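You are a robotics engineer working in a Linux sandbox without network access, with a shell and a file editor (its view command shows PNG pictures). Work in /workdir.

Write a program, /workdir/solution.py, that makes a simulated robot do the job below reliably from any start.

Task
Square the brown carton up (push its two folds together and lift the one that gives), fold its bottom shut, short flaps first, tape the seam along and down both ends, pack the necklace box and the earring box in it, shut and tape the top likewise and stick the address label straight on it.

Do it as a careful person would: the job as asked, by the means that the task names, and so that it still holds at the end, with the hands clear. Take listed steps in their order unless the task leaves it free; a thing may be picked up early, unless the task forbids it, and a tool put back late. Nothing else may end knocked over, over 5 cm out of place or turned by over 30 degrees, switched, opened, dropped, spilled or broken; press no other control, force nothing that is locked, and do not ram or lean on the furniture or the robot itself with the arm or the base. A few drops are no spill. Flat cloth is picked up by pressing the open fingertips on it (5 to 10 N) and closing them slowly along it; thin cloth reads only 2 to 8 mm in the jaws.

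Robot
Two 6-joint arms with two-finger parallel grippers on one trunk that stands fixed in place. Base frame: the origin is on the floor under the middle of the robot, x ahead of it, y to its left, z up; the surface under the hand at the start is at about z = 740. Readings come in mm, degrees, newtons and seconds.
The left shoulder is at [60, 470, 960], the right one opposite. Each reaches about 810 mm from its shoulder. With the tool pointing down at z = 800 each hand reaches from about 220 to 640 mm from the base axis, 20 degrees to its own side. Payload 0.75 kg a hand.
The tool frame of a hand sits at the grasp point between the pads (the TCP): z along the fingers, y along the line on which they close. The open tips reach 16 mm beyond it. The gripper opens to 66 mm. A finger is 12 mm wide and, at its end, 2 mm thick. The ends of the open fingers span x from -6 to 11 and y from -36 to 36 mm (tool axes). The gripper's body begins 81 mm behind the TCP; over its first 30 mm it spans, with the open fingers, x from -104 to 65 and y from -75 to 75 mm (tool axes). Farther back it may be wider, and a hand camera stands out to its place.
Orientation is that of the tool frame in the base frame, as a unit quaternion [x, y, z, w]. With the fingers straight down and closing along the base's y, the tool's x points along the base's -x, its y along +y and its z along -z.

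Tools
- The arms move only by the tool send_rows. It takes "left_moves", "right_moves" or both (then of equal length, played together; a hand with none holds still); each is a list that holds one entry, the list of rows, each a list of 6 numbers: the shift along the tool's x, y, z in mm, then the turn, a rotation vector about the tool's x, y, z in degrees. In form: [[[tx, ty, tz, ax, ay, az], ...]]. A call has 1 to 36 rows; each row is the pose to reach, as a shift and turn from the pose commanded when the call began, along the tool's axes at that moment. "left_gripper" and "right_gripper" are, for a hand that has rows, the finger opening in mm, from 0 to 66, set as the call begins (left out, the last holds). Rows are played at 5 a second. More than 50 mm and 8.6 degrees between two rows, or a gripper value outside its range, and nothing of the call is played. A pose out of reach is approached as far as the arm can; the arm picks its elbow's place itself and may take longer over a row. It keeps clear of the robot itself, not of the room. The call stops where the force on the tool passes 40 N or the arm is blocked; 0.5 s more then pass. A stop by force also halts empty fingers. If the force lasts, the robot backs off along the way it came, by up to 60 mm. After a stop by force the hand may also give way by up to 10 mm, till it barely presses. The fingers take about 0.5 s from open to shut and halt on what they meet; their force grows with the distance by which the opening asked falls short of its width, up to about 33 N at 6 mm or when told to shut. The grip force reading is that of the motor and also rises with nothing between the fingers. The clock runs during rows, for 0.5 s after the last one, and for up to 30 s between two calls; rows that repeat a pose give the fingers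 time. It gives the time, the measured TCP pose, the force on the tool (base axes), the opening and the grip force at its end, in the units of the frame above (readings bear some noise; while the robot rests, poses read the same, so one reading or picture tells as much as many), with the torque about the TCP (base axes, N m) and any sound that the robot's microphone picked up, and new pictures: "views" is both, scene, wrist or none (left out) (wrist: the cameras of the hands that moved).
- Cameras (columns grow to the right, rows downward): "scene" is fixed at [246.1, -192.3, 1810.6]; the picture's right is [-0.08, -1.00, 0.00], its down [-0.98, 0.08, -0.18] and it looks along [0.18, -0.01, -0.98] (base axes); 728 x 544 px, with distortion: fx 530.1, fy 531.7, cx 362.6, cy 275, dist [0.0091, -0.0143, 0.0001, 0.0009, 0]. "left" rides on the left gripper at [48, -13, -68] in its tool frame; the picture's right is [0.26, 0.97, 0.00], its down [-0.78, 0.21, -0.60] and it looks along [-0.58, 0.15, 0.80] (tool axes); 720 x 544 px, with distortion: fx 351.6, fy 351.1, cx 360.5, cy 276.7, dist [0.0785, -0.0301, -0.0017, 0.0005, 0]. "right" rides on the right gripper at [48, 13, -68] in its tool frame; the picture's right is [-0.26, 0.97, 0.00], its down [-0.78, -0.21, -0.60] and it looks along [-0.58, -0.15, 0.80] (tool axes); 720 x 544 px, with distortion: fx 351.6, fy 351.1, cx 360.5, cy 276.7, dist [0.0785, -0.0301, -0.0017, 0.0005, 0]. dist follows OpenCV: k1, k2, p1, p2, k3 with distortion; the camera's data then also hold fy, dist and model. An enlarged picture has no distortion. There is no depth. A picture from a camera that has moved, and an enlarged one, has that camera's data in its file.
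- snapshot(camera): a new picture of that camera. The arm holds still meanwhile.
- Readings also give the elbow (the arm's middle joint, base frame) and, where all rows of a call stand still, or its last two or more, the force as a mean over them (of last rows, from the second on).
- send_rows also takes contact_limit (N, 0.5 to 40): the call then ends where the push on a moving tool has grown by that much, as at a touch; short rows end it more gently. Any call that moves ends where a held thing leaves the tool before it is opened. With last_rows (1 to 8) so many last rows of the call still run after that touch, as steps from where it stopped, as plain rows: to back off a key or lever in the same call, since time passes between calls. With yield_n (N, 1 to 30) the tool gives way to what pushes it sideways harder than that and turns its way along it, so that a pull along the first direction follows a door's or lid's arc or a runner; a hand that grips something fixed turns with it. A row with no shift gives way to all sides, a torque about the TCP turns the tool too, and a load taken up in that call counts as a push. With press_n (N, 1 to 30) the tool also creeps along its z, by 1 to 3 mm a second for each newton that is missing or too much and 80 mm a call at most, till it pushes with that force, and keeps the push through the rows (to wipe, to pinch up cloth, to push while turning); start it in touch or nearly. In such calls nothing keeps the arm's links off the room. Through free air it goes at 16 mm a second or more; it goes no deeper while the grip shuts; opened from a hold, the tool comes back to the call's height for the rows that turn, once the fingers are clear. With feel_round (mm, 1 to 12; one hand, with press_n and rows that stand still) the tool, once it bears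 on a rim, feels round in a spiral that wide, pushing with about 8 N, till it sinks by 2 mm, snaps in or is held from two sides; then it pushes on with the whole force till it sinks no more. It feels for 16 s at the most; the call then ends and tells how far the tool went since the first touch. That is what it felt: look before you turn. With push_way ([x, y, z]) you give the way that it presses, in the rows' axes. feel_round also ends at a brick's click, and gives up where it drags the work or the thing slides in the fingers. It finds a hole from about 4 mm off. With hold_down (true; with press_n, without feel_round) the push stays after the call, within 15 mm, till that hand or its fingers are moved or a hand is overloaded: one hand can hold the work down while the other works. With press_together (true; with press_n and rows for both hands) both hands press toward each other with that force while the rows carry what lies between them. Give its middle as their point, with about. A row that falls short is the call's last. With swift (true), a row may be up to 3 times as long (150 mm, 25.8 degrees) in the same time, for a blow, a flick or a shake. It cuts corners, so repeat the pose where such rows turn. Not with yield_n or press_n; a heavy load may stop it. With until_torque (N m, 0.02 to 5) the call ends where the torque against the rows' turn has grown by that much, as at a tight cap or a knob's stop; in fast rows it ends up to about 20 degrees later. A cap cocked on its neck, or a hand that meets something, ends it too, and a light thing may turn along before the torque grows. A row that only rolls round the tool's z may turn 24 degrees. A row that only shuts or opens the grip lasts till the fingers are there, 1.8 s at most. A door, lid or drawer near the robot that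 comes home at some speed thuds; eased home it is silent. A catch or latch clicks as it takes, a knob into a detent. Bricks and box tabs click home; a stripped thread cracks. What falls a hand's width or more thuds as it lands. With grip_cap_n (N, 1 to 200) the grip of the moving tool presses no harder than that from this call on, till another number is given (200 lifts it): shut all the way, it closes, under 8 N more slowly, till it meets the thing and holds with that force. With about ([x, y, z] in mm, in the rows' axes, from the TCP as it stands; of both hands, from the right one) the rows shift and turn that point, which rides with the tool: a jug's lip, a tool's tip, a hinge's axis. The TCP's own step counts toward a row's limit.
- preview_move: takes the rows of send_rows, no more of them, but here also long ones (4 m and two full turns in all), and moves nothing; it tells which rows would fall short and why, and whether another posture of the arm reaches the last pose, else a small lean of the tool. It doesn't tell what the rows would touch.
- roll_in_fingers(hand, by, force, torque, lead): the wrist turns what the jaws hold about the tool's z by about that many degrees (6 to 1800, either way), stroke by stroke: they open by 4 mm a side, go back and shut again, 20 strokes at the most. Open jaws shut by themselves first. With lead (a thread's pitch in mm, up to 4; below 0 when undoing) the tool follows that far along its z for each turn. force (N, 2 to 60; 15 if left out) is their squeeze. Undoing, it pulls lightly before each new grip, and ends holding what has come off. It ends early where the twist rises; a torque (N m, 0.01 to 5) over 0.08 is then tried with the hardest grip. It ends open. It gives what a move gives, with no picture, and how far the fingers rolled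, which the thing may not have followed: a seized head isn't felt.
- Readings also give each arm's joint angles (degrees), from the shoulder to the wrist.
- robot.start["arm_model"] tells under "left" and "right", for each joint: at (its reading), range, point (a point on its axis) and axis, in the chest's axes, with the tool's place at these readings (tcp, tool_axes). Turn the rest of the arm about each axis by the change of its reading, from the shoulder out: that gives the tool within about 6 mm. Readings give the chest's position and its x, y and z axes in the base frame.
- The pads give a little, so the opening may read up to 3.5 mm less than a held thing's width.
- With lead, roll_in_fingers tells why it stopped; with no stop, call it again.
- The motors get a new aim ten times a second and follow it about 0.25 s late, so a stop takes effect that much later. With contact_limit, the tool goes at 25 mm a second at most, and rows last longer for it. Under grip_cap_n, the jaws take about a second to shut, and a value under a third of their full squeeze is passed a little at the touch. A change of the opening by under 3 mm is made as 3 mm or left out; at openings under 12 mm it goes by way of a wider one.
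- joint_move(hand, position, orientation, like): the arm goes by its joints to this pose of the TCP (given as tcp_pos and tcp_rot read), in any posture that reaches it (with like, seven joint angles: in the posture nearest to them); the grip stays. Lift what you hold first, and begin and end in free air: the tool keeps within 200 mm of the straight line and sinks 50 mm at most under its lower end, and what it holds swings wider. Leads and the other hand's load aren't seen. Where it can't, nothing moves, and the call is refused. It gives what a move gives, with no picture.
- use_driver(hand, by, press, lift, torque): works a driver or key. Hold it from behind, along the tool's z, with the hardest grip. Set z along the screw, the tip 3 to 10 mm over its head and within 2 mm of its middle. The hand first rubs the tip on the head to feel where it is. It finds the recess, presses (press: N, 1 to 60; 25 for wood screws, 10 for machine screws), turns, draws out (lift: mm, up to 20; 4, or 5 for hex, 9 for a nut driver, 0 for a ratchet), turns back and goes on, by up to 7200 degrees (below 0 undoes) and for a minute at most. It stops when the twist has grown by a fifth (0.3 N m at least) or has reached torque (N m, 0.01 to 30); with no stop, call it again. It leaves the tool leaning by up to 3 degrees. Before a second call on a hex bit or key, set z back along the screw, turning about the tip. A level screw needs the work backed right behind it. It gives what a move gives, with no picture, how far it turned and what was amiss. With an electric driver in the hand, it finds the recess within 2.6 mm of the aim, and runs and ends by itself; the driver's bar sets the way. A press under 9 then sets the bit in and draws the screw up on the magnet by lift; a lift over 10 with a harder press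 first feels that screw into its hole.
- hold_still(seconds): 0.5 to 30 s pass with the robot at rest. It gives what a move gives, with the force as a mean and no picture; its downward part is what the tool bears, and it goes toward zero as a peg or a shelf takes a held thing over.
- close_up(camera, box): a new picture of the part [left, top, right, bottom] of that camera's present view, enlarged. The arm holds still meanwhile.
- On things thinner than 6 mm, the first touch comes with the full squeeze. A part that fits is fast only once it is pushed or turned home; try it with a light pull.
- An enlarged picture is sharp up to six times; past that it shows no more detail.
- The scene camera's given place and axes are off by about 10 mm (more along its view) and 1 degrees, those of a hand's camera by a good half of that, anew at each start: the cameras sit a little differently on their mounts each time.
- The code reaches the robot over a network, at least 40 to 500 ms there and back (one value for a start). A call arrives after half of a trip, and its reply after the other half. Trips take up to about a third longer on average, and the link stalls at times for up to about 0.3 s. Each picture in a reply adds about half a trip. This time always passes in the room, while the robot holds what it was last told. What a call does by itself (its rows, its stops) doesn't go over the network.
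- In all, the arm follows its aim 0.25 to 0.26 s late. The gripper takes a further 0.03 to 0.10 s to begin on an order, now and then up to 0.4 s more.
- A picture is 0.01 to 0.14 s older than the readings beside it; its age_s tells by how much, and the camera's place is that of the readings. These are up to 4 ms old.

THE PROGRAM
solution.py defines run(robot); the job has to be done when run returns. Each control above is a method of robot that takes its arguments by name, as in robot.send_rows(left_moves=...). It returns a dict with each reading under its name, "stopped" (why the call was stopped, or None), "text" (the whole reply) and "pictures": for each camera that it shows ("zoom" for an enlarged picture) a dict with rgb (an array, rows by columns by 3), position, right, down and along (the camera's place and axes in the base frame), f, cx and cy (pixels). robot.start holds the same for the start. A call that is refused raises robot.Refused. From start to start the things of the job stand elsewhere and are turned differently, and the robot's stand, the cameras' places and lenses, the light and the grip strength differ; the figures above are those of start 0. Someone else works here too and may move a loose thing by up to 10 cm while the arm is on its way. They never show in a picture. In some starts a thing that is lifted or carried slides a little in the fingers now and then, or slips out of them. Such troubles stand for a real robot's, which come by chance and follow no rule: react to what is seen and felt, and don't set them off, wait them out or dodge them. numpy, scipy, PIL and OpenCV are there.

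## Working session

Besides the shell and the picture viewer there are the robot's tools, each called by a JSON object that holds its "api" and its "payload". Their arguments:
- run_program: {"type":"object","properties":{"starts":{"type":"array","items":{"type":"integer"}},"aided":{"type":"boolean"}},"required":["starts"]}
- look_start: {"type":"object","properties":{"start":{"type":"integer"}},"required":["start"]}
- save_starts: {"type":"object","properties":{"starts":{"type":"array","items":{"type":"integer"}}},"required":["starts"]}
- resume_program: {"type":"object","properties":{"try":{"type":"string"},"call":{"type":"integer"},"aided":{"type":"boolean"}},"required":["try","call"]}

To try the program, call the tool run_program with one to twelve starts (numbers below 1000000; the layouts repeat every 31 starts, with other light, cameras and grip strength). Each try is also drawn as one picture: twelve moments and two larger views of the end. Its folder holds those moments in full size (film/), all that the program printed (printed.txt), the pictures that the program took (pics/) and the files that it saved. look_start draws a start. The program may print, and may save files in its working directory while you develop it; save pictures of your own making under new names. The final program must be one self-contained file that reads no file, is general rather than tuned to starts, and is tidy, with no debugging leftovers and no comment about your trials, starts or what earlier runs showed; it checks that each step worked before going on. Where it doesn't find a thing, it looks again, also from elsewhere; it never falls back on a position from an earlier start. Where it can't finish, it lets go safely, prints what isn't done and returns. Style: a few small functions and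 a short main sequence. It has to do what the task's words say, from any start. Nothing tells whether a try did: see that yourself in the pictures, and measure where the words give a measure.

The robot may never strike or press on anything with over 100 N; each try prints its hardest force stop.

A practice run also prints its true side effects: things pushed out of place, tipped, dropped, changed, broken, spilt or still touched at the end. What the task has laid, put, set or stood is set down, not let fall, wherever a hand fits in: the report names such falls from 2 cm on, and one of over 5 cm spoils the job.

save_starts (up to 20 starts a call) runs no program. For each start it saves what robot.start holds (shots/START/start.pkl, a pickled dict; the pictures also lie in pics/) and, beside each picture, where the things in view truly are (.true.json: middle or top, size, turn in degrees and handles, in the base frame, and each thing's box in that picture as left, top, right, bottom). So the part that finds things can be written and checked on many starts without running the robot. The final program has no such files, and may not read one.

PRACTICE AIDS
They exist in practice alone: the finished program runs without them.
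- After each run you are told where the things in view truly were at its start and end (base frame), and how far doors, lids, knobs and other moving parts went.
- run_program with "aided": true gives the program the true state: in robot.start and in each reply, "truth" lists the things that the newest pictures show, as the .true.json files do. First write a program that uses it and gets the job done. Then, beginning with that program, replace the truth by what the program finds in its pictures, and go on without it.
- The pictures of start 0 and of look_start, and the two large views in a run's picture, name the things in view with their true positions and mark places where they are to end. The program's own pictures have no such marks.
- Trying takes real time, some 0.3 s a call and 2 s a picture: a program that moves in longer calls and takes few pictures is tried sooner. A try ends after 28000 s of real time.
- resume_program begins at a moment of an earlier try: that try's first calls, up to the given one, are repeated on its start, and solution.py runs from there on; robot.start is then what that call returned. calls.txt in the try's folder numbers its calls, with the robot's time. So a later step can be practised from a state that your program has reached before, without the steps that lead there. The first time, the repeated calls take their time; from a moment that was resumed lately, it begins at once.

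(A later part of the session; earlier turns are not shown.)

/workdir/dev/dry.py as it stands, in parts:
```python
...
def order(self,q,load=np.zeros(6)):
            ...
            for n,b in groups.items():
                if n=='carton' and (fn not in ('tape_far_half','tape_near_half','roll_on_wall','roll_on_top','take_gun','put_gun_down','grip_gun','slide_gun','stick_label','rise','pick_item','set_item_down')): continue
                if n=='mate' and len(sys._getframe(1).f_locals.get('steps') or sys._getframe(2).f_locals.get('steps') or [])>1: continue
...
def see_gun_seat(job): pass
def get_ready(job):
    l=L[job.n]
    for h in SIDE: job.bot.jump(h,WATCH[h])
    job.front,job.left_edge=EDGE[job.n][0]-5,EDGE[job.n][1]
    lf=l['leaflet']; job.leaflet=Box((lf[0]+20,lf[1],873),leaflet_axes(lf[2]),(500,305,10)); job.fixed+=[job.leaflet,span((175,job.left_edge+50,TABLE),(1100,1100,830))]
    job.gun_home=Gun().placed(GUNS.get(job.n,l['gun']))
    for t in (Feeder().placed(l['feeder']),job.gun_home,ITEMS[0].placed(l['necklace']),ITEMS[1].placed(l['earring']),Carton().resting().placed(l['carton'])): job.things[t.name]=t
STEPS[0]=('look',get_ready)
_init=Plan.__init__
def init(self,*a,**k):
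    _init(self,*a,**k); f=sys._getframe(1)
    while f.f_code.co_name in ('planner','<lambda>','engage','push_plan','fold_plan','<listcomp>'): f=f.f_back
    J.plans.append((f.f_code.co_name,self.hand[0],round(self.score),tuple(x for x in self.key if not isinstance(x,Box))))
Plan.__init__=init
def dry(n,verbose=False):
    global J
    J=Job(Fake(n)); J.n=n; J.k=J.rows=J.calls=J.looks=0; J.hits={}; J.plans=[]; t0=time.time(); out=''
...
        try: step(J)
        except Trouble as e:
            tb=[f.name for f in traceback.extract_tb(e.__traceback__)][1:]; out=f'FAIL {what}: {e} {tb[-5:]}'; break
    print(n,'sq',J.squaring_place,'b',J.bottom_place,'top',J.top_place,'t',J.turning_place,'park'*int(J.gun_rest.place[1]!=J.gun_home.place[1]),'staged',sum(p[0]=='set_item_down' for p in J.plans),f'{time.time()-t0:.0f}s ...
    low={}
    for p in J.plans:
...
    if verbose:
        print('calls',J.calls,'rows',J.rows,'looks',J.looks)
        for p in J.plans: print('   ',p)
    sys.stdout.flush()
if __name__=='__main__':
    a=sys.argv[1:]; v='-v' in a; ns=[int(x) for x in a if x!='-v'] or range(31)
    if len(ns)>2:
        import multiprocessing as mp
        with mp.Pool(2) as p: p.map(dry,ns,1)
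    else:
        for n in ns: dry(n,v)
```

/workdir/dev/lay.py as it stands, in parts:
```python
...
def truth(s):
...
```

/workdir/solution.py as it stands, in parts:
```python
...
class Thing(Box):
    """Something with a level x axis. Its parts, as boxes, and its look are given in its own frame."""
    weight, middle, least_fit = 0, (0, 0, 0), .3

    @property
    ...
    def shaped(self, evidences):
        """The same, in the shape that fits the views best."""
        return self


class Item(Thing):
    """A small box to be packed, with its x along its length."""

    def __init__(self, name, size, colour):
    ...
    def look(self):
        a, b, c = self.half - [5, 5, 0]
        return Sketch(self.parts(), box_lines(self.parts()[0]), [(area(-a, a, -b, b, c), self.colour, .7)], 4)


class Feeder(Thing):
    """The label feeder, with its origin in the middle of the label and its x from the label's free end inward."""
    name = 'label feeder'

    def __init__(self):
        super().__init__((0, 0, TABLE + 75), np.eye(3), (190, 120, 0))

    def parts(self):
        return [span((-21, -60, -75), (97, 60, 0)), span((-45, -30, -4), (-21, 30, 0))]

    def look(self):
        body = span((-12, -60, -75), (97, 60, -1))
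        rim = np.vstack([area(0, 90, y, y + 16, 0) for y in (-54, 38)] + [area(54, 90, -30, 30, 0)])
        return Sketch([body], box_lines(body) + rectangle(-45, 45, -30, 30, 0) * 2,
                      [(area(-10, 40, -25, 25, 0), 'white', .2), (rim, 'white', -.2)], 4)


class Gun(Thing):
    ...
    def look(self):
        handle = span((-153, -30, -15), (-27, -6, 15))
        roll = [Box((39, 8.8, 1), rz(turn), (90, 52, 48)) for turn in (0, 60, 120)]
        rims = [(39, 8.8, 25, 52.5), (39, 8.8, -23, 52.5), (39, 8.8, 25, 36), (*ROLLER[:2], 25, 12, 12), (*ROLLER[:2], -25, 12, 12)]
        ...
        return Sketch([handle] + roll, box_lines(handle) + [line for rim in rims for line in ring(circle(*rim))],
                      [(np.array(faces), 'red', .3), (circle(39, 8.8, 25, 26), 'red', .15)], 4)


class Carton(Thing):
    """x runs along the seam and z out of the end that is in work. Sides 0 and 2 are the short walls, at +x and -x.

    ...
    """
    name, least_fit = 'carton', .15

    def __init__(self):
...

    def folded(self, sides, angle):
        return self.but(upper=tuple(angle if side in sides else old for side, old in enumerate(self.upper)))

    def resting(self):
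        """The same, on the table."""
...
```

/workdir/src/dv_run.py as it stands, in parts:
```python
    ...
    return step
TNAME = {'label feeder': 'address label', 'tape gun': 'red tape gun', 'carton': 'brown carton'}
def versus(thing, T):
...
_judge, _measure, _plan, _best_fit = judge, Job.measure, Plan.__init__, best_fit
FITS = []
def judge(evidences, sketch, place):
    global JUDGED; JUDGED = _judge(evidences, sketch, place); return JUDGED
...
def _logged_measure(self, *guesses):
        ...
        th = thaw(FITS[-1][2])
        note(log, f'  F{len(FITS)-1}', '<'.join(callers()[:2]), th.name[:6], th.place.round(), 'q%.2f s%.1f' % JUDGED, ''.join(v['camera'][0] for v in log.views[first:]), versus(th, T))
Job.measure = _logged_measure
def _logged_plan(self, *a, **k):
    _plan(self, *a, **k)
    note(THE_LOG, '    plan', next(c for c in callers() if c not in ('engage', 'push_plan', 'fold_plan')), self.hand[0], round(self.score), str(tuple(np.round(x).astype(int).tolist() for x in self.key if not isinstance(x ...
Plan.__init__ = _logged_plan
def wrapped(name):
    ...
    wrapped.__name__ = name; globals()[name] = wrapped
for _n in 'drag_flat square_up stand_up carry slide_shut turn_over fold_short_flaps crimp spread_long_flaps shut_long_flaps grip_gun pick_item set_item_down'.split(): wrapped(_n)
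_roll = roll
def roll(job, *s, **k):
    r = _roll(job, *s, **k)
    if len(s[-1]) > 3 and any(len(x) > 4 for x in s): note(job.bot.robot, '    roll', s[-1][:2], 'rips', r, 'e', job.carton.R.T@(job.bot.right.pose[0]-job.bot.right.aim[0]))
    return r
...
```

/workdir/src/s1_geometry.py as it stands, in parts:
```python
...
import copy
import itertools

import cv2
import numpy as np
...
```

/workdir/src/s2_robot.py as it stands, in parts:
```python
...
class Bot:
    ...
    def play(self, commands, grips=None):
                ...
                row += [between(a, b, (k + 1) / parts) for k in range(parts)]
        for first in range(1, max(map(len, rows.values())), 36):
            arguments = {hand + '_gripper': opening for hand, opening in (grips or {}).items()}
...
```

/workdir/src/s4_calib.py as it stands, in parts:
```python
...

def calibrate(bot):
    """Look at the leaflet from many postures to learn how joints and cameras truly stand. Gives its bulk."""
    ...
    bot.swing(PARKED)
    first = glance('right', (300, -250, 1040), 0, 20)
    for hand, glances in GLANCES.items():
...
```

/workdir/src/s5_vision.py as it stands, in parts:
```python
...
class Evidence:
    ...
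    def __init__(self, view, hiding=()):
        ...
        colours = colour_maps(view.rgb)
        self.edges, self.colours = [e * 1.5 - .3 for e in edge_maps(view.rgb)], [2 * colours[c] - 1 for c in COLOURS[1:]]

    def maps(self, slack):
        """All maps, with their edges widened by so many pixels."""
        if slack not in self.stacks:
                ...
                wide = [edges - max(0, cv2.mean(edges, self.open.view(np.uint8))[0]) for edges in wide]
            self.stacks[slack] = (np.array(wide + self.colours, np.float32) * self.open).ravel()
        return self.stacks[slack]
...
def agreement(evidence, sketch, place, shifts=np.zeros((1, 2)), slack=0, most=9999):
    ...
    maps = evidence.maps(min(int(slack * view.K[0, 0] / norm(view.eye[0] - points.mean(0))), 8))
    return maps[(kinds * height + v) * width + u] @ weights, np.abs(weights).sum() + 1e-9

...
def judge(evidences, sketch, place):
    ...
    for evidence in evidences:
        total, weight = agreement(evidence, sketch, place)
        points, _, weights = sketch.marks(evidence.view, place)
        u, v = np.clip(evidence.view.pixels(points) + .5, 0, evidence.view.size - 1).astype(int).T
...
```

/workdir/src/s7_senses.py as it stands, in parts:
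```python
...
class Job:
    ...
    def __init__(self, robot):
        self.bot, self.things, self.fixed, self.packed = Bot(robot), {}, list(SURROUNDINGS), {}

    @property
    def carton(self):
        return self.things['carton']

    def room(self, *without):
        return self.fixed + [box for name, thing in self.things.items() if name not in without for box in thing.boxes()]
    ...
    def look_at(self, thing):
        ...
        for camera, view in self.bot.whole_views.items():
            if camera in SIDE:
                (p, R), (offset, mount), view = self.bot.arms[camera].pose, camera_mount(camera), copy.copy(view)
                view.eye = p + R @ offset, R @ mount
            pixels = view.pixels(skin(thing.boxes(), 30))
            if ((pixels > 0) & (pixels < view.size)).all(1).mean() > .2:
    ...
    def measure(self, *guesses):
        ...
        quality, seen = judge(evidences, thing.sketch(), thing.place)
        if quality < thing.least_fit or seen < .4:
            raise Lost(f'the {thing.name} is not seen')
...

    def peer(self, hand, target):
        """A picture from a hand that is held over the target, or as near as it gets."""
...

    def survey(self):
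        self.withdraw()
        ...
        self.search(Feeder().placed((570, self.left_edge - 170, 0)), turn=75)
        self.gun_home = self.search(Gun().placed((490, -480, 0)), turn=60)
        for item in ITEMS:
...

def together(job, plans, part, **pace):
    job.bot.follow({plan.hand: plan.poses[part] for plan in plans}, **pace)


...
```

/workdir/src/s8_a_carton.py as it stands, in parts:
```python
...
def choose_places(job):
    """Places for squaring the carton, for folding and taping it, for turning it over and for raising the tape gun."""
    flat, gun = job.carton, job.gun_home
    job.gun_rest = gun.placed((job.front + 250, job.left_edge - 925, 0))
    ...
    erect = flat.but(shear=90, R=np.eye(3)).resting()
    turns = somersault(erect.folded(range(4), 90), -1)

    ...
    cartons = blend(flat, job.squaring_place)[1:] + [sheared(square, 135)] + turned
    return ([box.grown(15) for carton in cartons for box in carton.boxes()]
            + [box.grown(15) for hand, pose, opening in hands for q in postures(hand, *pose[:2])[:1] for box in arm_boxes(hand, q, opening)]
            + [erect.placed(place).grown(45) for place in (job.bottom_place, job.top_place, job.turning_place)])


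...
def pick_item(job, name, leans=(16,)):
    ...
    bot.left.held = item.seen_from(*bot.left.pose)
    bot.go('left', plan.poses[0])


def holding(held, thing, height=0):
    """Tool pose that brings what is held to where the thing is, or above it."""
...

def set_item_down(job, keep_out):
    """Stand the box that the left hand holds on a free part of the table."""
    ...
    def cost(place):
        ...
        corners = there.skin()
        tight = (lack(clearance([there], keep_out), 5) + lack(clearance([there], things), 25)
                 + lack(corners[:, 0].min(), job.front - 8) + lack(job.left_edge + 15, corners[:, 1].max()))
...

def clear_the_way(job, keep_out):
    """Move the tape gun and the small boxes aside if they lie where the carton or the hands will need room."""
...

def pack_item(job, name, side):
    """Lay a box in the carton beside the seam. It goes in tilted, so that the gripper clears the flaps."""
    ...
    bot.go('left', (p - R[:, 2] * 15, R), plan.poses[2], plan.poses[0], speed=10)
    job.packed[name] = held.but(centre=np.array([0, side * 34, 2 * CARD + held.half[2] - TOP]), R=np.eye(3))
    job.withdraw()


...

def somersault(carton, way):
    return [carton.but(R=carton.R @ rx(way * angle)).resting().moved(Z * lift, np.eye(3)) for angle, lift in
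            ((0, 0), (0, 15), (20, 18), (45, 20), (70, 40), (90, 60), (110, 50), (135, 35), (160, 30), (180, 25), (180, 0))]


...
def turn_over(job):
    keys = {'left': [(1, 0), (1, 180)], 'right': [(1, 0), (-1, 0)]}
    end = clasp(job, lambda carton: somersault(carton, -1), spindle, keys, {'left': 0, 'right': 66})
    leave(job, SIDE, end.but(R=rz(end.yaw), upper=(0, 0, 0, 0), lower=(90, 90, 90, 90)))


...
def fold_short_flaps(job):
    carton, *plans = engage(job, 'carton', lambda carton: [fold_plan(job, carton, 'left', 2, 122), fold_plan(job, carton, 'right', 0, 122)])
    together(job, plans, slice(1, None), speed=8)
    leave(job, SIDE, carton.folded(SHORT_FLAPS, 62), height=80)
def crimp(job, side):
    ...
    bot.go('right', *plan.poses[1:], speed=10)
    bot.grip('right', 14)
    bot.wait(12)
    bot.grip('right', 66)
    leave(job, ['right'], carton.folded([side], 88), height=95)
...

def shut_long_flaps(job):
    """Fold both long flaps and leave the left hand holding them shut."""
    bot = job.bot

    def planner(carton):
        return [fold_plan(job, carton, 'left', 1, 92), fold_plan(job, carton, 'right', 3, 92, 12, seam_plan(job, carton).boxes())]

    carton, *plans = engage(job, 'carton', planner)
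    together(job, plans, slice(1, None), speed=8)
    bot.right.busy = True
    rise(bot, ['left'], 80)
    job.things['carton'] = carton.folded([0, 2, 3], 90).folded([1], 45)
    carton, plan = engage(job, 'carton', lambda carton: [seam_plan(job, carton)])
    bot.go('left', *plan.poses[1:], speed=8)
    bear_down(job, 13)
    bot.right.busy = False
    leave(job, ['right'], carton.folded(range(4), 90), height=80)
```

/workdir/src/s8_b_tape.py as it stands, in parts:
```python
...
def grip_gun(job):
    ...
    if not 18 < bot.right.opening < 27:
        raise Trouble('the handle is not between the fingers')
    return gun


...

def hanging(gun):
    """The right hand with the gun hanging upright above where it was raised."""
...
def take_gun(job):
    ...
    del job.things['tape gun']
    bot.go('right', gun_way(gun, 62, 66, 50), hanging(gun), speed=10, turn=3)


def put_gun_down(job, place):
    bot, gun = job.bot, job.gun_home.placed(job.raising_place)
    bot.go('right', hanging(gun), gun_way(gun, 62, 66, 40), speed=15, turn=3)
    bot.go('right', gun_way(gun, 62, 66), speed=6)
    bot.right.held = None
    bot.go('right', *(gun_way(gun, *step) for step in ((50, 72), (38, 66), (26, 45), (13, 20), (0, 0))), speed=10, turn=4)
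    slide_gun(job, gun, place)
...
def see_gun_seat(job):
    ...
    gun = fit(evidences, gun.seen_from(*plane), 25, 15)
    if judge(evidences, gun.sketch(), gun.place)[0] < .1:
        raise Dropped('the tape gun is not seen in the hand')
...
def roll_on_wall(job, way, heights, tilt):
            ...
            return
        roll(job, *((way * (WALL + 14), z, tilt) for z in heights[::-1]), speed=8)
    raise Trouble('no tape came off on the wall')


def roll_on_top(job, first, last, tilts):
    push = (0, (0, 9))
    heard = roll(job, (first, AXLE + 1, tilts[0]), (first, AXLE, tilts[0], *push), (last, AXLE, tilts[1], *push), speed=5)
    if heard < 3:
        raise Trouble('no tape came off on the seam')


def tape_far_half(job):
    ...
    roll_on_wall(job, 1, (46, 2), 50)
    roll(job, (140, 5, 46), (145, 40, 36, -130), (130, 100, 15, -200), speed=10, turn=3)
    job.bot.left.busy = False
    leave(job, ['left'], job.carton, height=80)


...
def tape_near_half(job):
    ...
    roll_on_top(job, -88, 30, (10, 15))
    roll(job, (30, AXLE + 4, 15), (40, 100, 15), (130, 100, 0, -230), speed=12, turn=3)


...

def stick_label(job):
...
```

```bash
cd /workdir && cp -r src src_089 && python3 - <<'E'
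def sub(f,*pairs):
    s=open('src/'+f).read()
    for a,b in zip(pairs[::2],pairs[1::2]):
        assert s.count(a)==1,(f,a,s.count(a)); s=s.replace(a,b)
    open('src/'+f,'w').write(s)
def cut(f,a,b,new):
    s=open('src/'+f).read(); i=s.index(a); j=s.index(b,i) if b else len(s); open('src/'+f,'w').write(s[:i]+new+s[j:])
open('dev/ed.py','w').write('''def sub(f,*pairs):
    s=open('/workdir/src/'+f).read()
    for a,b in zip(pairs[::2],pairs[1::2]):
        assert s.count(a)==1,(f,a,s.count(a)); s=s.replace(a,b)
    open('/workdir/src/'+f,'w').write(s)
def cut(f,a,b,new):
    s=open('/workdir/src/'+f).read(); i=s.index(a); j=s.index(b,i) if b else len(s); open('/workdir/src/'+f,'w').write(s[:i]+new+s[j:])
''')
sub('s1_geometry.py','import itertools\n','import itertools\nfrom contextlib import suppress\n')
sub('s4_calib.py','def calibrate(bot):','def calibrate(bot, aside):',"glance('right', (300, -250, 1040), 0, 20)","glance('right', (300, aside - 250, 1040), 0, 20)")
sub('s5_vision.py',"self.stacks[slack] = (np.array(wide + self.colours, np.float32) * self.open).ravel()","self.stacks[slack] = np.array([image * self.open * 100 for image in wide + self.colours], np.int8).ravel()",
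 '"""All maps, with their edges widened by so many pixels."""','"""All maps in hundredths, with their edges widened by so many pixels."""',
 "+ u] @ weights, np.abs","+ u] @ weights / 100, np.abs",
 "        self.edges, self.colours = [e * 1.5 - .3 for e in edge_maps(view.rgb)], [2 * colours[c] - 1 for c in COLOURS[1:]]\n",
 "        self.edges = [edges * 1.5 - .3 for edges in edge_maps(view.rgb)]\n        self.colours = [2 * colours[colour] - 1 for colour in COLOURS[1:]]\n",
 "total, weight = agreement(evidence, sketch, place)\n","total, weight = agreement(evidence, sketch, place, slack=2)\n")
sub('s6_things.py',"    weight, middle, least_fit = 0, (0, 0, 0), .3\n","    weight, middle = 0, (0, 0, 0)\n",
 "    name, least_fit = 'carton', .15\n","    name = 'carton'\n",
 '''        """The same, in the shape that fits the views best."""
        return self
''','''        """The same, in the shape that fits the views best."""
        return self

    def variants(self):
        """The ways that it may lie after a mishap."""
        return [self]
''',
 '''self.colour, .7)], 4)
''','''self.colour, .7)], 4)

    def variants(self):
        a, b, c = sorted(2 * self.half, reverse=True)
        return [Item(self.name, size, self.colour).placed(self.place) for size in ((a, b, c), (a, c, b))]


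class Label(Thing):
    name = 'label'

    def __init__(self, centre, R):
        super().__init__(centre, R, (90, 60, 0))

    def parts(self):
        return [span(-self.half, self.half)]

    def look(self):
        return Sketch([], rectangle(-45, 45, -30, 30, 0), [(area(-42, 42, -27, 27, 0), 'white', .5)], 4)
''',
 '''(circle(39, 8.8, 25, 26), 'red', .15)], 4)
''','''(circle(39, 8.8, 25, 26), 'red', .15)], 4)

    def variants(self):
        return [Gun().but(R=rx(roll)).placed(self.place) for roll in (0, 180)]
''',
 '''    def resting(self):''','''    def turned_over(self):
        return self.but(R=rz(self.yaw), upper=self.lower, lower=self.upper).resting()

    def variants(self):
        if self.lower[0]:
            return [self, self.but(upper=(50,) * 4)]
        lying, standing = (self.but(R=rz(self.yaw) @ rx(roll)).resting() for roll in (90, 0))
        if min(self.upper) > 70:
            return [standing, self.but(R=rz(self.yaw) @ rx(-90)).resting(), self.turned_over(), standing.folded(LONG_FLAPS, 30)]
        if self.lying:
            return [lying.but(shear=shear).resting() for shear in (2, 25, 50, 75, 95)] + [standing.but(shear=90)]
        return [standing, standing.but(upper=(50,) * 4), lying]

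    def resting(self):''')
sub('s7_senses.py',"self.bot, self.things, self.fixed, self.packed = Bot(robot), {}, list(SURROUNDINGS), {}","self.bot, self.things, self.fixed, self.packed, self.retries = Bot(robot), {}, list(SURROUNDINGS), set(), 0",
 '''            if camera in SIDE:
''','''            if camera in SIDE:
                if isinstance(self.bot.arms[camera].held, Gun) and not isinstance(thing, Gun):
                    continue
''',
 "quality < thing.least_fit or","quality < .33 or")
cut('s7_senses.py','    def peer(','    def survey','''    def peer(self, hand, target, places):
        """Turn a hand's camera on the target from the first of the places that it reaches well."""
        options = {(rank, roll): [eye_pose(hand, place, target, roll)] for rank, place in enumerate(places) for roll in range(-150, 181, 30)}
        travel(self.bot, hand, Plan(hand, options, 66, self.room(), cost=lambda rank, _: rank * 5).joints[0], self.room(), 66)

    def search(self, *guesses, reach=200, turn=180):
        """Look for a thing all over the table; failing that, with each free hand from nearer by."""
        self.withdraw()
        views, target = [self.bot.view(camera) for camera in ('scene', *SIDE)], guesses[0].centre
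        free = [hand for hand, arm in self.bot.arms.items() if not arm.busy and not arm.held]
        for hand in [None] + sorted(free, key=lambda hand: norm(shoulder(hand) - target)):
            with suppress(Lost, NoWay):
                if hand:
                    self.withdraw()
                    home = unit((shoulder(hand) - target) * [1, 1, 0])
                    self.peer(hand, target, [np.r_[(target + home * back)[:2], 1150] for back in range(60, 400, 60)])
                    views += [self.bot.view(hand), self.bot.view()]
                return self.measure(best_fit(self.evidence(views, guesses[0]), guesses, reach, turn))
        raise Lost(f'the {guesses[0].name} was not found')

''')
sub('s7_senses.py','''def together(job, plans, part, **pace):
    job.bot.follow({plan.hand: plan.poses[part] for plan in plans}, **pace)
''','''def push_flaps(job, plans):
    job.bot.follow({plan.hand: plan.poses[1:] for plan in plans}, speed=8)
    if any(norm(arm.aim[0] - arm.pose[0]) > 20 for arm in job.bot.arms.values()):
        raise Trouble('a flap does not give way')
''')
s=open('src/s8_a_carton.py').read().replace("together(job, plans, slice(1, None), speed=8)","push_flaps(job, plans)"); open('src/s8_a_carton.py','w').write(s)
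sub('s8_a_carton.py',
 '''    return ([box.grown(15) for carton in cartons for box in carton.boxes()]
            + [box.grown(15) for hand, pose, opening in hands for q in postures(hand, *pose[:2])[:1] for box in arm_boxes(hand, q, opening)]
            + [erect.placed(place).grown(45) for place in (job.bottom_place, job.top_place, job.turning_place)])
''','''    boxes = [box for hand, pose, opening in hands for q in postures(hand, *pose[:2])[:1] for box in arm_boxes(hand, q, opening)]
    job.keep_out = ([box.grown(15) for box in boxes + [box for carton in cartons for box in carton.boxes()]]
                    + [erect.placed(place).grown(45) for place in (job.bottom_place, job.top_place, job.turning_place)])
''',
 "def set_item_down(job, keep_out):","def set_item_down(job):","lack(clearance([there], keep_out), 5)","lack(clearance([there], job.keep_out), 5)",
 "    bot.go('left', plan.poses[0])\n\n\ndef holding","    bot.go('left', plan.poses[0])\n\n\ndef holding",
 '''    bot.grip('right', 14)
    bot.wait(12)
''','''    with suppress(Dropped):
        bot.grip('right', 14)
    bot.wait(12)
''',
 '''    job.packed[name] = held.but(centre=np.array([0, side * 34, 2 * CARD + held.half[2] - TOP]), R=np.eye(3))
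    job.withdraw()
''','''    if not is_packed(job, held):
        job.things[name] = held.placed(carton.place).variants()[0]
        raise Lost(f'the {name} is not seen in the carton')


def is_packed(job, item):
    """Whether a fair part of the box is seen on the carton's floor."""
    job.withdraw()
    carton = job.measure(job.carton)
    floor = area(-90, 90, -60, 60, 2 * CARD + 30 - TOP, 4)
    for evidence in job.look_at(carton):
        points = carton.centre + floor @ carton.R.T
        points = points[in_sight(evidence.view.eye[0], points, carton.boxes())]
        if len(points) and evidence.view.sample(points[None], colour_maps(evidence.view.rgb)[item.colour]).sum() * 16 > 700:
            job.packed.add(item.name)
            job.things.pop(item.name, None)
    return item.name in job.packed
''',
 '''def somersault(carton, way):
    return [carton.but(R=carton.R @ rx(way * angle)).resting().moved(Z * lift, np.eye(3)) for angle, lift in
            ((0, 0), (0, 15), (20, 18), (45, 20), (70, 40), (90, 60), (110, 50), (135, 35), (160, 30), (180, 25), (180, 0))]
''','''def somersault(carton):
    """The carton, standing or lying on its side, on its way till it stands upside down."""
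    first = 90 * carton.lying
    stages = ((20, 18), (45, 20), (70, 40), (90, 60), (110, 50), (135, 35), (160, 30), (180, 25), (180, 0))
    return [carton.but(R=carton.R @ rx(first - angle)).resting().moved(Z * lift, np.eye(3))
            for angle, lift in ((first, 0), (first, 15)) + stages[3 * carton.lying:]]
''',"somersault(erect.folded(range(4), 90), -1)","somersault(erect.folded(range(4), 90))",
 '''    end = clasp(job, lambda carton: somersault(carton, -1), spindle, keys, {'left': 0, 'right': 66})
    leave(job, SIDE, end.but(R=rz(end.yaw), upper=(0, 0, 0, 0), lower=(90, 90, 90, 90)))
''','''    end = clasp(job, somersault, spindle, keys, {'left': 0, 'right': 66})
    leave(job, SIDE, *end.but(R=rz(end.yaw)).variants()[2::-1])
''')
cut('s8_a_carton.py','def clear_the_way','def pack_item','''def clear_the_way(job):
    """Move the tape gun and the small boxes aside if they lie where the carton or the hands will need room."""
    if clearance([job.things['tape gun']], job.keep_out) < 0:
        move_gun(job, job.gun_rest.place)
    job.gun_rest = job.things['tape gun']
    for name in sorted((item.name for item in ITEMS), key=lambda name: -job.things[name].centre[1]):
        if clearance([job.things[name]], job.keep_out) < -4:
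            pick_item(job, name, (16, 32, 45))
            set_item_down(job)


''')
sub('s8_a_carton.py',"flat, gun = job.carton, job.gun_home","flat, gun = job.carton, job.things['tape gun']")
sub('s7_senses.py',"self.gun_home = self.search(Gun()","self.search(Gun()","set(), 0","set(), 0\n        self.gun_home = None")
sub('s8_b_tape.py','''        raise Trouble('the handle is not between the fingers')
''','''        raise Trouble('the handle is not between the fingers')
    job.gun_home = job.gun_home or gun
''',
 '''def hanging(gun):''','''def move_gun(job, place):
    slide_gun(job, grip_gun(job), place)
    release_gun(job)


def hanging(gun):''',
 "job.gun_home.placed(job.raising_place)","Gun().placed(job.raising_place)",
 "    bot.right.held = None\n","    bot.right.held, job.things['tape gun'] = None, gun\n",
 "gun.place)[0] < .1:","gun.place)[0] < .25:",
 '''        roll(job, *((way * (WALL + 14), z, tilt) for z in heights[::-1]), speed=8)
    raise Trouble('no tape came off on the wall')
''','''        roll(job, *((way * (WALL + 14), z, tilt) for z in heights[::-1]), speed=8)
''',
 '''    heard = roll(job, (first, AXLE + 1, tilts[0]), (first, AXLE, tilts[0], *push), (last, AXLE, tilts[1], *push), speed=5)
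    if heard < 3:
        raise Trouble('no tape came off on the seam')
''','''    roll(job, (first, AXLE + 1, tilts[0]), (first, AXLE, tilts[0], *push), (last, AXLE, tilts[1], *push), speed=5)
''',
 '''    shut_long_flaps(job)
    take_gun(job)
    roll(job, (130, 110, 0, -230), (50, 100, 20, -90), (15, 95, 25), turn=3)
''','''    if not job.carton.shut:
        shut_long_flaps(job)
    hold_flaps(job)
    take_gun(job)
    roll(job, (190, 110, 0, -150), (50, 100, 20, -90), (15, 95, 25), turn=3)
''',
 "(145, 40, 36, -130), (130, 100, 15, -200), speed=10, turn=3)","(145, 40, 36, -130), (170, 100, 15, -140), speed=10, turn=3)",
 '''    leave(job, ['left'], job.carton, height=80)
''','''    if not leave(job, ['left'], job.carton, job.carton.folded(LONG_FLAPS, 43), height=80).shut:
        raise Trouble('the tape does not hold the flaps')
''',
 '''(40, 100, 15), (130, 100, 0, -230), speed=12, turn=3)
''','''(40, 100, 15), (190, 100, 0, -150), speed=12, turn=3)


def is_taped(job, hand, middle, along):
    """Whether tape is seen all along a stretch of the seam, given by its middle and half its run in the carton's frame."""
    carton, outward = job.carton, Z if along[0] else X * np.sign(middle[0])
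    points = carton.centre + (middle + np.multiply.outer(np.linspace(-1, 1, 9), along)[:, None]
                              + np.multiply.outer([-52, -44, 44, 52, -13, 13], Y)) @ carton.R.T
    if hand:
        target = carton.at(*middle)
        job.peer(hand, target, [target + rz(-SIDE[hand] * turn * outward[0] ** 2) @ carton.R @ outward * 230 + Z * 220
                                for turn in (0, -20, -35, -50, -65)])
    view = job.bot.view(hand or 'scene')
    warmth = np.log(view.sample(points, cv2.GaussianBlur(view.rgb, (0, 0), 1)) + 15.) @ [1, 0, -1]
    return (warmth[:, 4:].min(1) > np.median(warmth[:, :4], 1) + .2).all()


def bare_ends(job):
    """The halves of the seam, 1 the far and -1 the near one, that lack tape on top or down their wall."""
    job.withdraw()
    if not job.carton.shut:
        return [1, -1]
    ends = ((1, 'right'), (-1, 'left'))
    bare = [way for way, _ in ends if not is_taped(job, None, np.array([way * 48, 0, TOP]), X * 48)]
    return bare + [way for way, hand in ends if way not in bare and not is_taped(job, hand, np.array([way * END, 0, 31]), Z * 11)]
''')
sub('s6_things.py','''    def folded(self, sides''','''    @property
    def shut(self):
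        return min(self.upper[1::2]) > 75

    def folded(self, sides''')
cut('s8_a_carton.py','def shut_long_flaps',None,'''def shut_long_flaps(job):
    """Fold both long flaps and leave the right hand on its own."""
    def planner(carton):
        return [fold_plan(job, carton, 'left', 1, 92), fold_plan(job, carton, 'right', 3, 92, 12, seam_plan(job, carton).boxes())]

    carton, *plans = engage(job, 'carton', planner)
    push_flaps(job, plans)
    job.bot.right.busy = True
    rise(job.bot, ['left'], 80)
    job.things['carton'] = carton.folded([0, 2, 3], 90).folded([1], 45)


def hold_flaps(job):
    """Leave the left hand holding both long flaps shut."""
    bot = job.bot
    carton, plan = engage(job, 'carton', lambda carton: [seam_plan(job, carton)])
    bot.go('left', *plan.poses[1:], speed=8)
    bear_down(job, 13)
    hands, bot.right.busy = ['right'] * bot.right.busy, False
    if not leave(job, hands, carton.folded(range(4), 90), height=80).shut:
        raise Trouble('the long flaps do not stay shut under the hand')


''')
cut('s8_b_tape.py','def stick_label',None,'''def label_place(carton):
    return Label(carton.at(0, 38, TOP), carton.R)


def peel_label(job):
    bot = job.bot

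    def planner(feeder):
        return [Plan('left', {key: [label_grip(feeder, key[0], 15, key[1], *back) for back in ((40, 0), (0, 0), (0, 15), (10, 60))]
                              + [label_grip(label_place(job.carton), key[0], 24, key[1], 0, height) for height in (74, 8)]
                              for key in itertools.product((-45, -30, -15), (90, -90))}, 30, job.room(),
                     cost=lambda bearing, _: bearing / 5)]

    feeder, plan = engage(job, 'label feeder', planner)
    bot.go('left', plan.poses[1], speed=6)
    bot.settle('left', .8)
    bot.grip('left', 0)
    bot.left.held, job.label_hold = Label(feeder.centre, feeder.R).seen_from(*bot.left.pose), plan.key
    bot.go('left', plan.poses[2], speed=4)
    bot.go('left', plan.poses[3], speed=8)


def dab_plan(job, label, xs, room):
    return Plan('right', {key: [tip_at(label.at(x, 0, z), aimed(*key)) for x, z in [(xs[0], 33)] + [(x, 3) for x in xs]]
                          for key in itertools.product((20, 40, 60, 80), (60, 70, 80), (0, 90, 180, -90))}, 0, room)


def dab(job, label, plan, x, *stages):
    job.bot.go('right', *(tip_at(label.at(x, 0, z), aimed(*plan.key), Z * force) for z, force in stages), speed=7)


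def lay_label(job):
    """Hold the label over its flap, dab its far end down and let go of it."""
    bot, (bearing, turn) = job.bot, job.label_hold
    carton, plan = engage(job, 'carton', lambda carton: [Plan('left', {(): [
        label_grip(label_place(carton), bearing, 24, turn, 0, height) for height in (74, 38, 18, 8)]}, 0, job.room())])
    for pose in plan.poses[1:]:
        bot.go('left', pose, speed=5)
        bot.settle('left')
    label, bot.left.held = label_place(carton), None
    job.label = label
    dabs = dab_plan(job, label, [30], job.room() + bulk(bot.left))
    travel(bot, 'right', dabs.joints[0], job.room(), 0)
    dab(job, label, dabs, 30, (5, 0), (0, 6))
    bot.grip('left', 10)
    back = -label.R @ rz(bearing) @ X
    bot.go('left', shifted(plan.poses[-1], back * 25), speed=4)
    bot.go('left', shifted(plan.poses[-1], back * 70 + Z * 40), speed=8)
    job.withdraw(['left'])
    dab(job, label, dabs, 30, (33, 0))


def press_label(job):
    """Dab the label down from end to end and see that it lies straight."""
    label, xs = job.label, (38, 15, 0, -14, -28, -38)
    plan = dab_plan(job, label, xs, job.room())
    travel(job.bot, 'right', plan.joints[0], job.room(), 0)
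    for x in xs:
        dab(job, label, plan, x, (17, 0), (5, 0), (0, 6), (17, 0))
    carton = leave(job, ['right'], job.carton, height=90)
    job.label = job.measure(label_place(carton))
    if not near(job.label, label_place(carton).place, 30, 8):
        raise Trouble('the label is not straight')
''')
sub('s7_senses.py',"self.gun_home = None","self.gun_home = self.label = None")
cut('s9_main.py','def get_ready',None,'''def get_ready(job):
    for hand in SIDE:
        job.bot.jump(hand)
    job.leaflet = calibrate(job.bot, 50 * job.retries)
    job.fixed.append(job.leaflet)
    job.survey()


def make_room(job):
    choose_places(job)
    clear_the_way(job)


def bring_carton(job, place):
    until(job, lambda: not job.carton.lying, stand_up)
    within = (15, 5) if job.retries else (30, 9)
    until(job, lambda: near(job.carton, place, *within), carry if job.carton.upper[3] < 30 else slide_shut, place)


def square_carton(job):
    if job.carton.shear < 20:
        until(job, lambda: near(job.carton, job.squaring_place, 18, 7), drag_flat)
    until(job, lambda: abs(job.carton.shear - 90) < 12, square_up)


def shut_and_tape(job, place, gun):
    bring_carton(job, place)
    if min(job.carton.upper[1::2]) < 30:
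        until(job, lambda: min(job.carton.upper[::2]) > 50, fold_short_flaps)
        for side in SHORT_FLAPS:
            crimp(job, side)
            until(job, lambda: job.carton.upper[side] > 80, crimp, side)
    bare = bare_ends(job)
    if 1 in bare:
        tape_far_half(job)
    if -1 in bare:
        tape_near_half(job)
    if bare:
        put_gun_down(job, (gun or job.gun_home).place)
        job.measure(job.carton)
        if bare_ends(job):
            raise Trouble('a part of the seam has no tape')


def turn_carton(job):
    if not job.carton.lying and not job.carton.lower[0]:
        bring_carton(job, job.turning_place)
    until(job, lambda: job.carton.lower[0], turn_over)


def pack_boxes(job):
    for item, side in zip(ITEMS, (1, -1)):
        if item.name not in job.packed:
            bring_carton(job, job.top_place)
            until(job, lambda: max(job.carton.upper[1::2]) < -7, spread_long_flaps)
            pack_item(job, item.name, side)


def put_gun_back(job):
    until(job, lambda: near(job.things['tape gun'], job.gun_home.place, 25, 12), move_gun, job.gun_home.place)


def stick_label(job):
    if not job.label:
        if not job.bot.left.held:
            bring_carton(job, job.top_place)
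            peel_label(job)
        lay_label(job)
    press_label(job)


STEPS = [('find the things', get_ready), ('make room', make_room), ('square the carton up', square_carton),
         ('fold and tape the bottom', lambda job: shut_and_tape(job, job.bottom_place, job.gun_rest)),
         ('turn the carton over', turn_carton), ('pack the two boxes', pack_boxes),
         ('fold and tape the top', lambda job: shut_and_tape(job, job.top_place, None)),
         ('put the tape gun back', put_gun_back), ('stick the label on', stick_label)]


def let_go(job):
    """End all pressing and take the hands away. What they carry stays in them."""
    bot = job.bot
    for hand, arm in bot.arms.items():
        bot.jump(hand)
        if arm.held and arm.opening < 15 and not isinstance(arm.held, Label):
            job.things[arm.held.name], arm.held = arm.held.moved(*arm.pose).variants()[0], None
        arm.busy = False
        if not arm.held and 1 < arm.opening < 60:
            with suppress(Trouble):
                bot.grip(hand, min(66, arm.opening + 35))
    for hand, arm in bot.arms.items():
        if np.abs(arm.goal - WATCH[hand]).max() > 5:
            with suppress(Trouble):
                bot.go(hand, shifted(arm.aim, -25 * arm.aim[1][:, 2] * (not arm.held)), speed=8)
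            with suppress(Trouble):
                rise(bot, [hand], 120 if arm.held else 70)
    job.withdraw()


def put_down(job):
    """Lay down the tape gun or a box that a hand still carries."""
    if job.bot.right.held:
        put_gun_down(job, job.gun_rest.place)
    if isinstance(job.bot.left.held, Item):
        set_item_down(job)


def recover(job):
    """After a mishap, free the hands and find everything again."""
    let_go(job)
    for thing in list(job.things.values()):
        if not (isinstance(thing, Item) and job.carton.lower[0] and is_packed(job, thing)):
            try:
                job.measure(*thing.variants())
            except Lost:
                job.search(*thing.variants(), reach=300)
    put_down(job)


def attempt(job, step, most=4):
    for job.retries in range(most):
        try:
            if job.retries:
                recover(job)
            return step(job)
        except Trouble as trouble:
            if job.retries == most - 1:
                raise
            print(f'Trying again: {trouble}.')


def run(robot):
    job = Job(robot)
    for done, (_, step) in enumerate(STEPS):
        try:
            attempt(job, step)
        except Trouble as trouble:
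            for action in (let_go, put_down):
                with suppress(Trouble):
                    action(job)
            print(f'Stopped: {trouble}. Not done: {", ".join(what for what, _ in STEPS[done:])}.')
            return
    print('The carton is packed, taped and labelled.')
''')
E
sed -n 60,100p dev/dry.py
```

```text
def dry(n,verbose=False):
    global J
    J=Job(Fake(n)); J.n=n; J.k=J.rows=J.calls=J.looks=0; J.hits={}; J.plans=[]; t0=time.time(); out=''
    for what,step in STEPS[:int(os.environ.get('LAST',99))]:
        try: step(J)
        except Trouble as e:
            tb=[f.name for f in traceback.extract_tb(e.__traceback__)][1:]; out=f'FAIL {what}: {e} {tb[-5:]}'; break
    print(n,'sq',J.squaring_place,'b',J.bottom_place,'top',J.top_place,'t',J.turning_place,'park'*int(J.gun_rest.place[1]!=J.gun_home.place[1]),'staged',sum(p[0]=='set_item_down' for p in J.plans),f'{time.time()-t0:.0f}s',out)
    low={}
    for p in J.plans:
        if p[2]<-4: low[p[:2]]=min(low.get(p[:2],0),p[2])
    print('     low',{f'{k[0]}.{k[1]}':v for k,v in low.items()},'hits',{'.'.join(k):round(v) for k,v in J.hits.items() if v<3})
    if verbose:
        print('calls',J.calls,'rows',J.rows,'looks',J.looks)
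        for p in J.plans: print('   ',p)
    sys.stdout.flush()
if __name__=='__main__':
    a=sys.argv[1:]; v='-v' in a; ns=[int(x) for x in a if x!='-v'] or range(31)
    if len(ns)>2:
        import multiprocessing as mp
        with mp.Pool(2) as p: p.map(dry,ns,1)
    else:
        for n in ns: dry(n,v)
```

```bash
cd /workdir && python3 - <<'E'
exec(open('dev/ed.py').read())
sub('s2_robot.py' if 'max(map(len, rows.values()))' in open('src/s2_robot.py').read() else 's1_geometry.py',"max(map(len, rows.values()))","max(map(len, rows.values()), default=0)")
sub('s6_things.py',"upper=self.lower, lower=self.upper)","upper=(0,) * 4, lower=(90,) * 4)")
sub('s8_b_tape.py',"rz(-SIDE[hand] * turn * outward[0] ** 2)","rz(turn)","np.array([way * END, 0, 31]), Z * 11)","np.array([way * END, 0, 28]), Z * 16)",
 "hanging(gun), speed=10, turn=3)\n","hanging(gun), speed=10, turn=3)\n    roll(job, (190, 110, 0, -150), turn=3)\n",
 "roll(job, (190, 110, 0, -150), (50, 100, 20, -90), (15, 95, 25), turn=3)","roll(job, (50, 100, 20, -90), (15, 95, 25), turn=3)")
sub('s9_main.py','''    for thing in list(job.things.values()):
        if not (isinstance(thing, Item) and job.carton.lower[0] and is_packed(job, thing)):
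''','''    for thing in [job.things[name] for name in ('carton', 'tape gun', *(item.name for item in ITEMS)) if name in job.things]:
        if not (isinstance(thing, Item) and job.carton.lower[0] and is_packed(job, thing)):
''',"        except Trouble as trouble:\n            for action","        except Exception as trouble:\n            for action")
sub('s9_main.py',"    job.leaflet = calibrate","    job.things.clear()\n    job.leaflet = calibrate")
sub('dv_run.py',"shut_long_flaps grip_gun pick_item set_item_down'","shut_long_flaps hold_flaps grip_gun pick_item set_item_down tape_far_half tape_near_half put_gun_down bare_ends peel_label lay_label press_label recover'",
"    if len(s[-1]) > 3 and any(len(x) > 4 for x in s): note(","    if any(len(x) > 4 for x in s): note(",
"""''.join(v['camera'][0] for v in log.views[first:]), versus(th, T))
""","""''.join(v['camera'][0] for v in log.views[first:]), versus(th, T))
        for o in self.things.values():
            t = T.get(TNAME.get(o.name, o.name))
            if t and o.name not in ('carton', 'label feeder', th.name) and norm(o.centre[:2]-t['centre'][:2]) > 18 and MOVED.get(o.name) != t['centre']:
                MOVED[o.name] = t['centre']; note(log, '  MOVED', o.name, o.place, t['centre'], t['yaw'], t['tilt'])
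""","FITS = []\n","FITS = []; MOVED = {}\n","TNAME = {","TNAME = {'label': 'address label', ")
cut('dv_run.py','def run(robot):',None,'''_taped, _packed, _attempt, _settle = is_taped, is_packed, attempt, Bot.settle
def is_taped(job, hand, middle, along):
    r = _taped(job, hand, middle, along); note(job.bot.robot, '    taped', hand, middle, r, 'view', len(job.bot.robot.views)-1); return r
def is_packed(job, item):
    r = _packed(job, item); log = job.bot.robot; t = log.truth.get(item.name)
    note(log, '    packed', item.name, r, t and (job.carton.R.T@(t['centre']-job.carton.centre), wrap(t['yaw']+90-job.carton.yaw, 180), t['tilt'])); return r
def settle(self, hand, *a):
    _settle(self, hand, *a); arm = self.arms[hand]
    if isinstance(arm.held, Label):
        l = arm.held.moved(*arm.pose); THE_JOB.look_at(l); t = self.robot.truth.get('address label')
        note(self.robot, '    label at', l.centre, round(l.yaw), 'view', len(self.robot.views)-1, t and (t['centre'], t['yaw'], t['tilt'], t['foot_top_z']))
Bot.settle = settle
def loud(f):
    def wrapped(job):
        try: return f(job)
        except Exception as e:
            log = job.bot.robot; where = [f'{x.name}:{x.lineno}' for x in traceback.extract_tb(e.__traceback__) if x.name not in ('wrapped', '<lambda>', 'until')]
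            note(log, 'TROUBLE', repr(e), where); print(f'  call {log.n}', [w.split(':')[0] for w in where][-4:])
            if not isinstance(e, Trouble): traceback.print_exc()
            for cam in ('scene', 'left', 'right'): job.bot.view(cam)
            note(log, '  views', len(log.views)-3, {k: (t['centre'], t['yaw'], t['tilt']) for k, t in getattr(log, 'last', {}).items() if k in ('red tape gun', 'necklace box', 'earring box', 'brown carton')})
            raise
    return wrapped
recover = loud(recover)
def run(robot):
    global THE_LOG, THE_JOB
    log = THE_LOG = Log(robot); job = THE_JOB = Job(log); first = restore(job, *RESUME) if RESUME else 0; t0 = time.time()
    try:
        for log.step in range(first, LAST):
            what, step = STEPS[log.step]; log.tag = what; checkpoint(job, what); note(log, '==', log.step, what)
            attempt(job, loud(step), 1+RECOVER)
            if log.step == 0: note(log, 'edges', job.front, job.left_edge)
        checkpoint(job, 'end'); print('ALL STEPS RAN')
    except Exception as e:
        print('FAILED', log.step, what, repr(e))
    finally:
        import resource
        print('calls', log.n, 'robot s', round(log.t), 'real s', round(time.time()-t0), 'cpu', round(time.process_time()), 'MB', resource.getrusage(0).ru_maxrss//1024)
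        dump_views(log); pickle.dump(CPS, open('cps.pkl', 'wb')); pickle.dump(FITS, open('fits.pkl', 'wb')); open('log.txt', 'w').write('\\n'.join(LOG)+'\\n')
''')
s=open('dev/dry.py').read()
s=s.replace("    job.gun_home=Gun().placed(GUNS.get(job.n,l['gun']))","    gun=job.gun0=Gun().placed(GUNS.get(job.n,l['gun']))").replace("l['feeder']),job.gun_home,","l['feeder']),gun,").replace("J.gun_home.place[1]","J.gun0.place[1]")
s=s.replace("STEPS[0]=('look',get_ready)","""STEPS[0]=('look',get_ready)
def is_packed(job,item): job.withdraw(); job.packed.add(item.name); return True
def is_taped(job,hand,middle,along):
    if hand:
        carton,outward=job.carton,X*np.sign(middle[0]); target=carton.at(*middle)
        job.peer(hand,target,[target+rz(turn)@carton.R@outward*230+Z*220 for turn in (0,-20,-35,-50,-65)])
    return True""").replace("'stick_label','rise'","'peel_label','lay_label','press_label','rise'")
open('dev/dry.py','w').write(s)
E
sed -i 's/RECOVER = ${RECOVER:-0}/RECOVER = ${RECOVER:-2}/' mkr; OMP_NUM_THREADS=1 python3 dev/dry.py -v 13 2>&1 | cut -c1-200 | grep -v "^    (" ; OMP_NUM_THREADS=1 python3 dev/dry.py 7 5 0 2 16 22| cut -c1-250
```

```text
13 sq [ 431. -233.  -87.] b [395. -85. -50.] top [395. -40. -50.] t [410. -90. -86.]  staged 2 79s 
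     low {'pick_item.l': -7} hits {'lay_label.l.carton': -1}
calls 286 rows 3656.0 looks 58
7 sq [ 465. -220.  -90.] b [395. -85. -50.] top [395. -40. -50.] t [410. -90. -86.] park staged 1 70s 
     low {'peel_label.l': -7} hits {'peel_label.l.fixed': -3, 'lay_label.l.carton': -1}
5 sq [ 465. -260.  -80.] b [395. -85. -50.] top [395. -50. -50.] t [ 410. -210.  -86.] park staged 1 74s 
     low {} hits {'peel_label.l.fixed': 2, 'lay_label.l.carton': -1}
2 sq [ 465. -200.  -90.] b [395. -85. -50.] top [395. -40. -50.] t [410. -90. -86.] park staged 1 52s 
     low {} hits {'peel_label.l.carton': -2, 'lay_label.l.carton': -1}
0 sq [ 465. -270.  -90.] b [395. -85. -50.] top [395. -40. -50.] t [410. -90. -86.] park staged 2 93s 
     low {'drag_flat.l': -21} hits {'peel_label.l.carton': -2, 'lay_label.l.carton': -2}
16 sq [ 465. -230.  -90.] b [395. -85. -50.] top [395. -40. -50.] t [410. -90. -86.] park staged 1 61s 
     low {} hits {'lay_label.l.carton': -2}
22 sq [ 465. -200.  -90.] b [395. -85. -50.] top [395. -40. -50.] t [410. -90. -86.] park staged 1 46s FAIL stick the label on: the left hand has no room to work ['peel_label', 'engage', 'planner', 'init', '__init__']
     low {} hits {}
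```

```bash
cd /workdir && ./mkr
```

```text
(no output)
```

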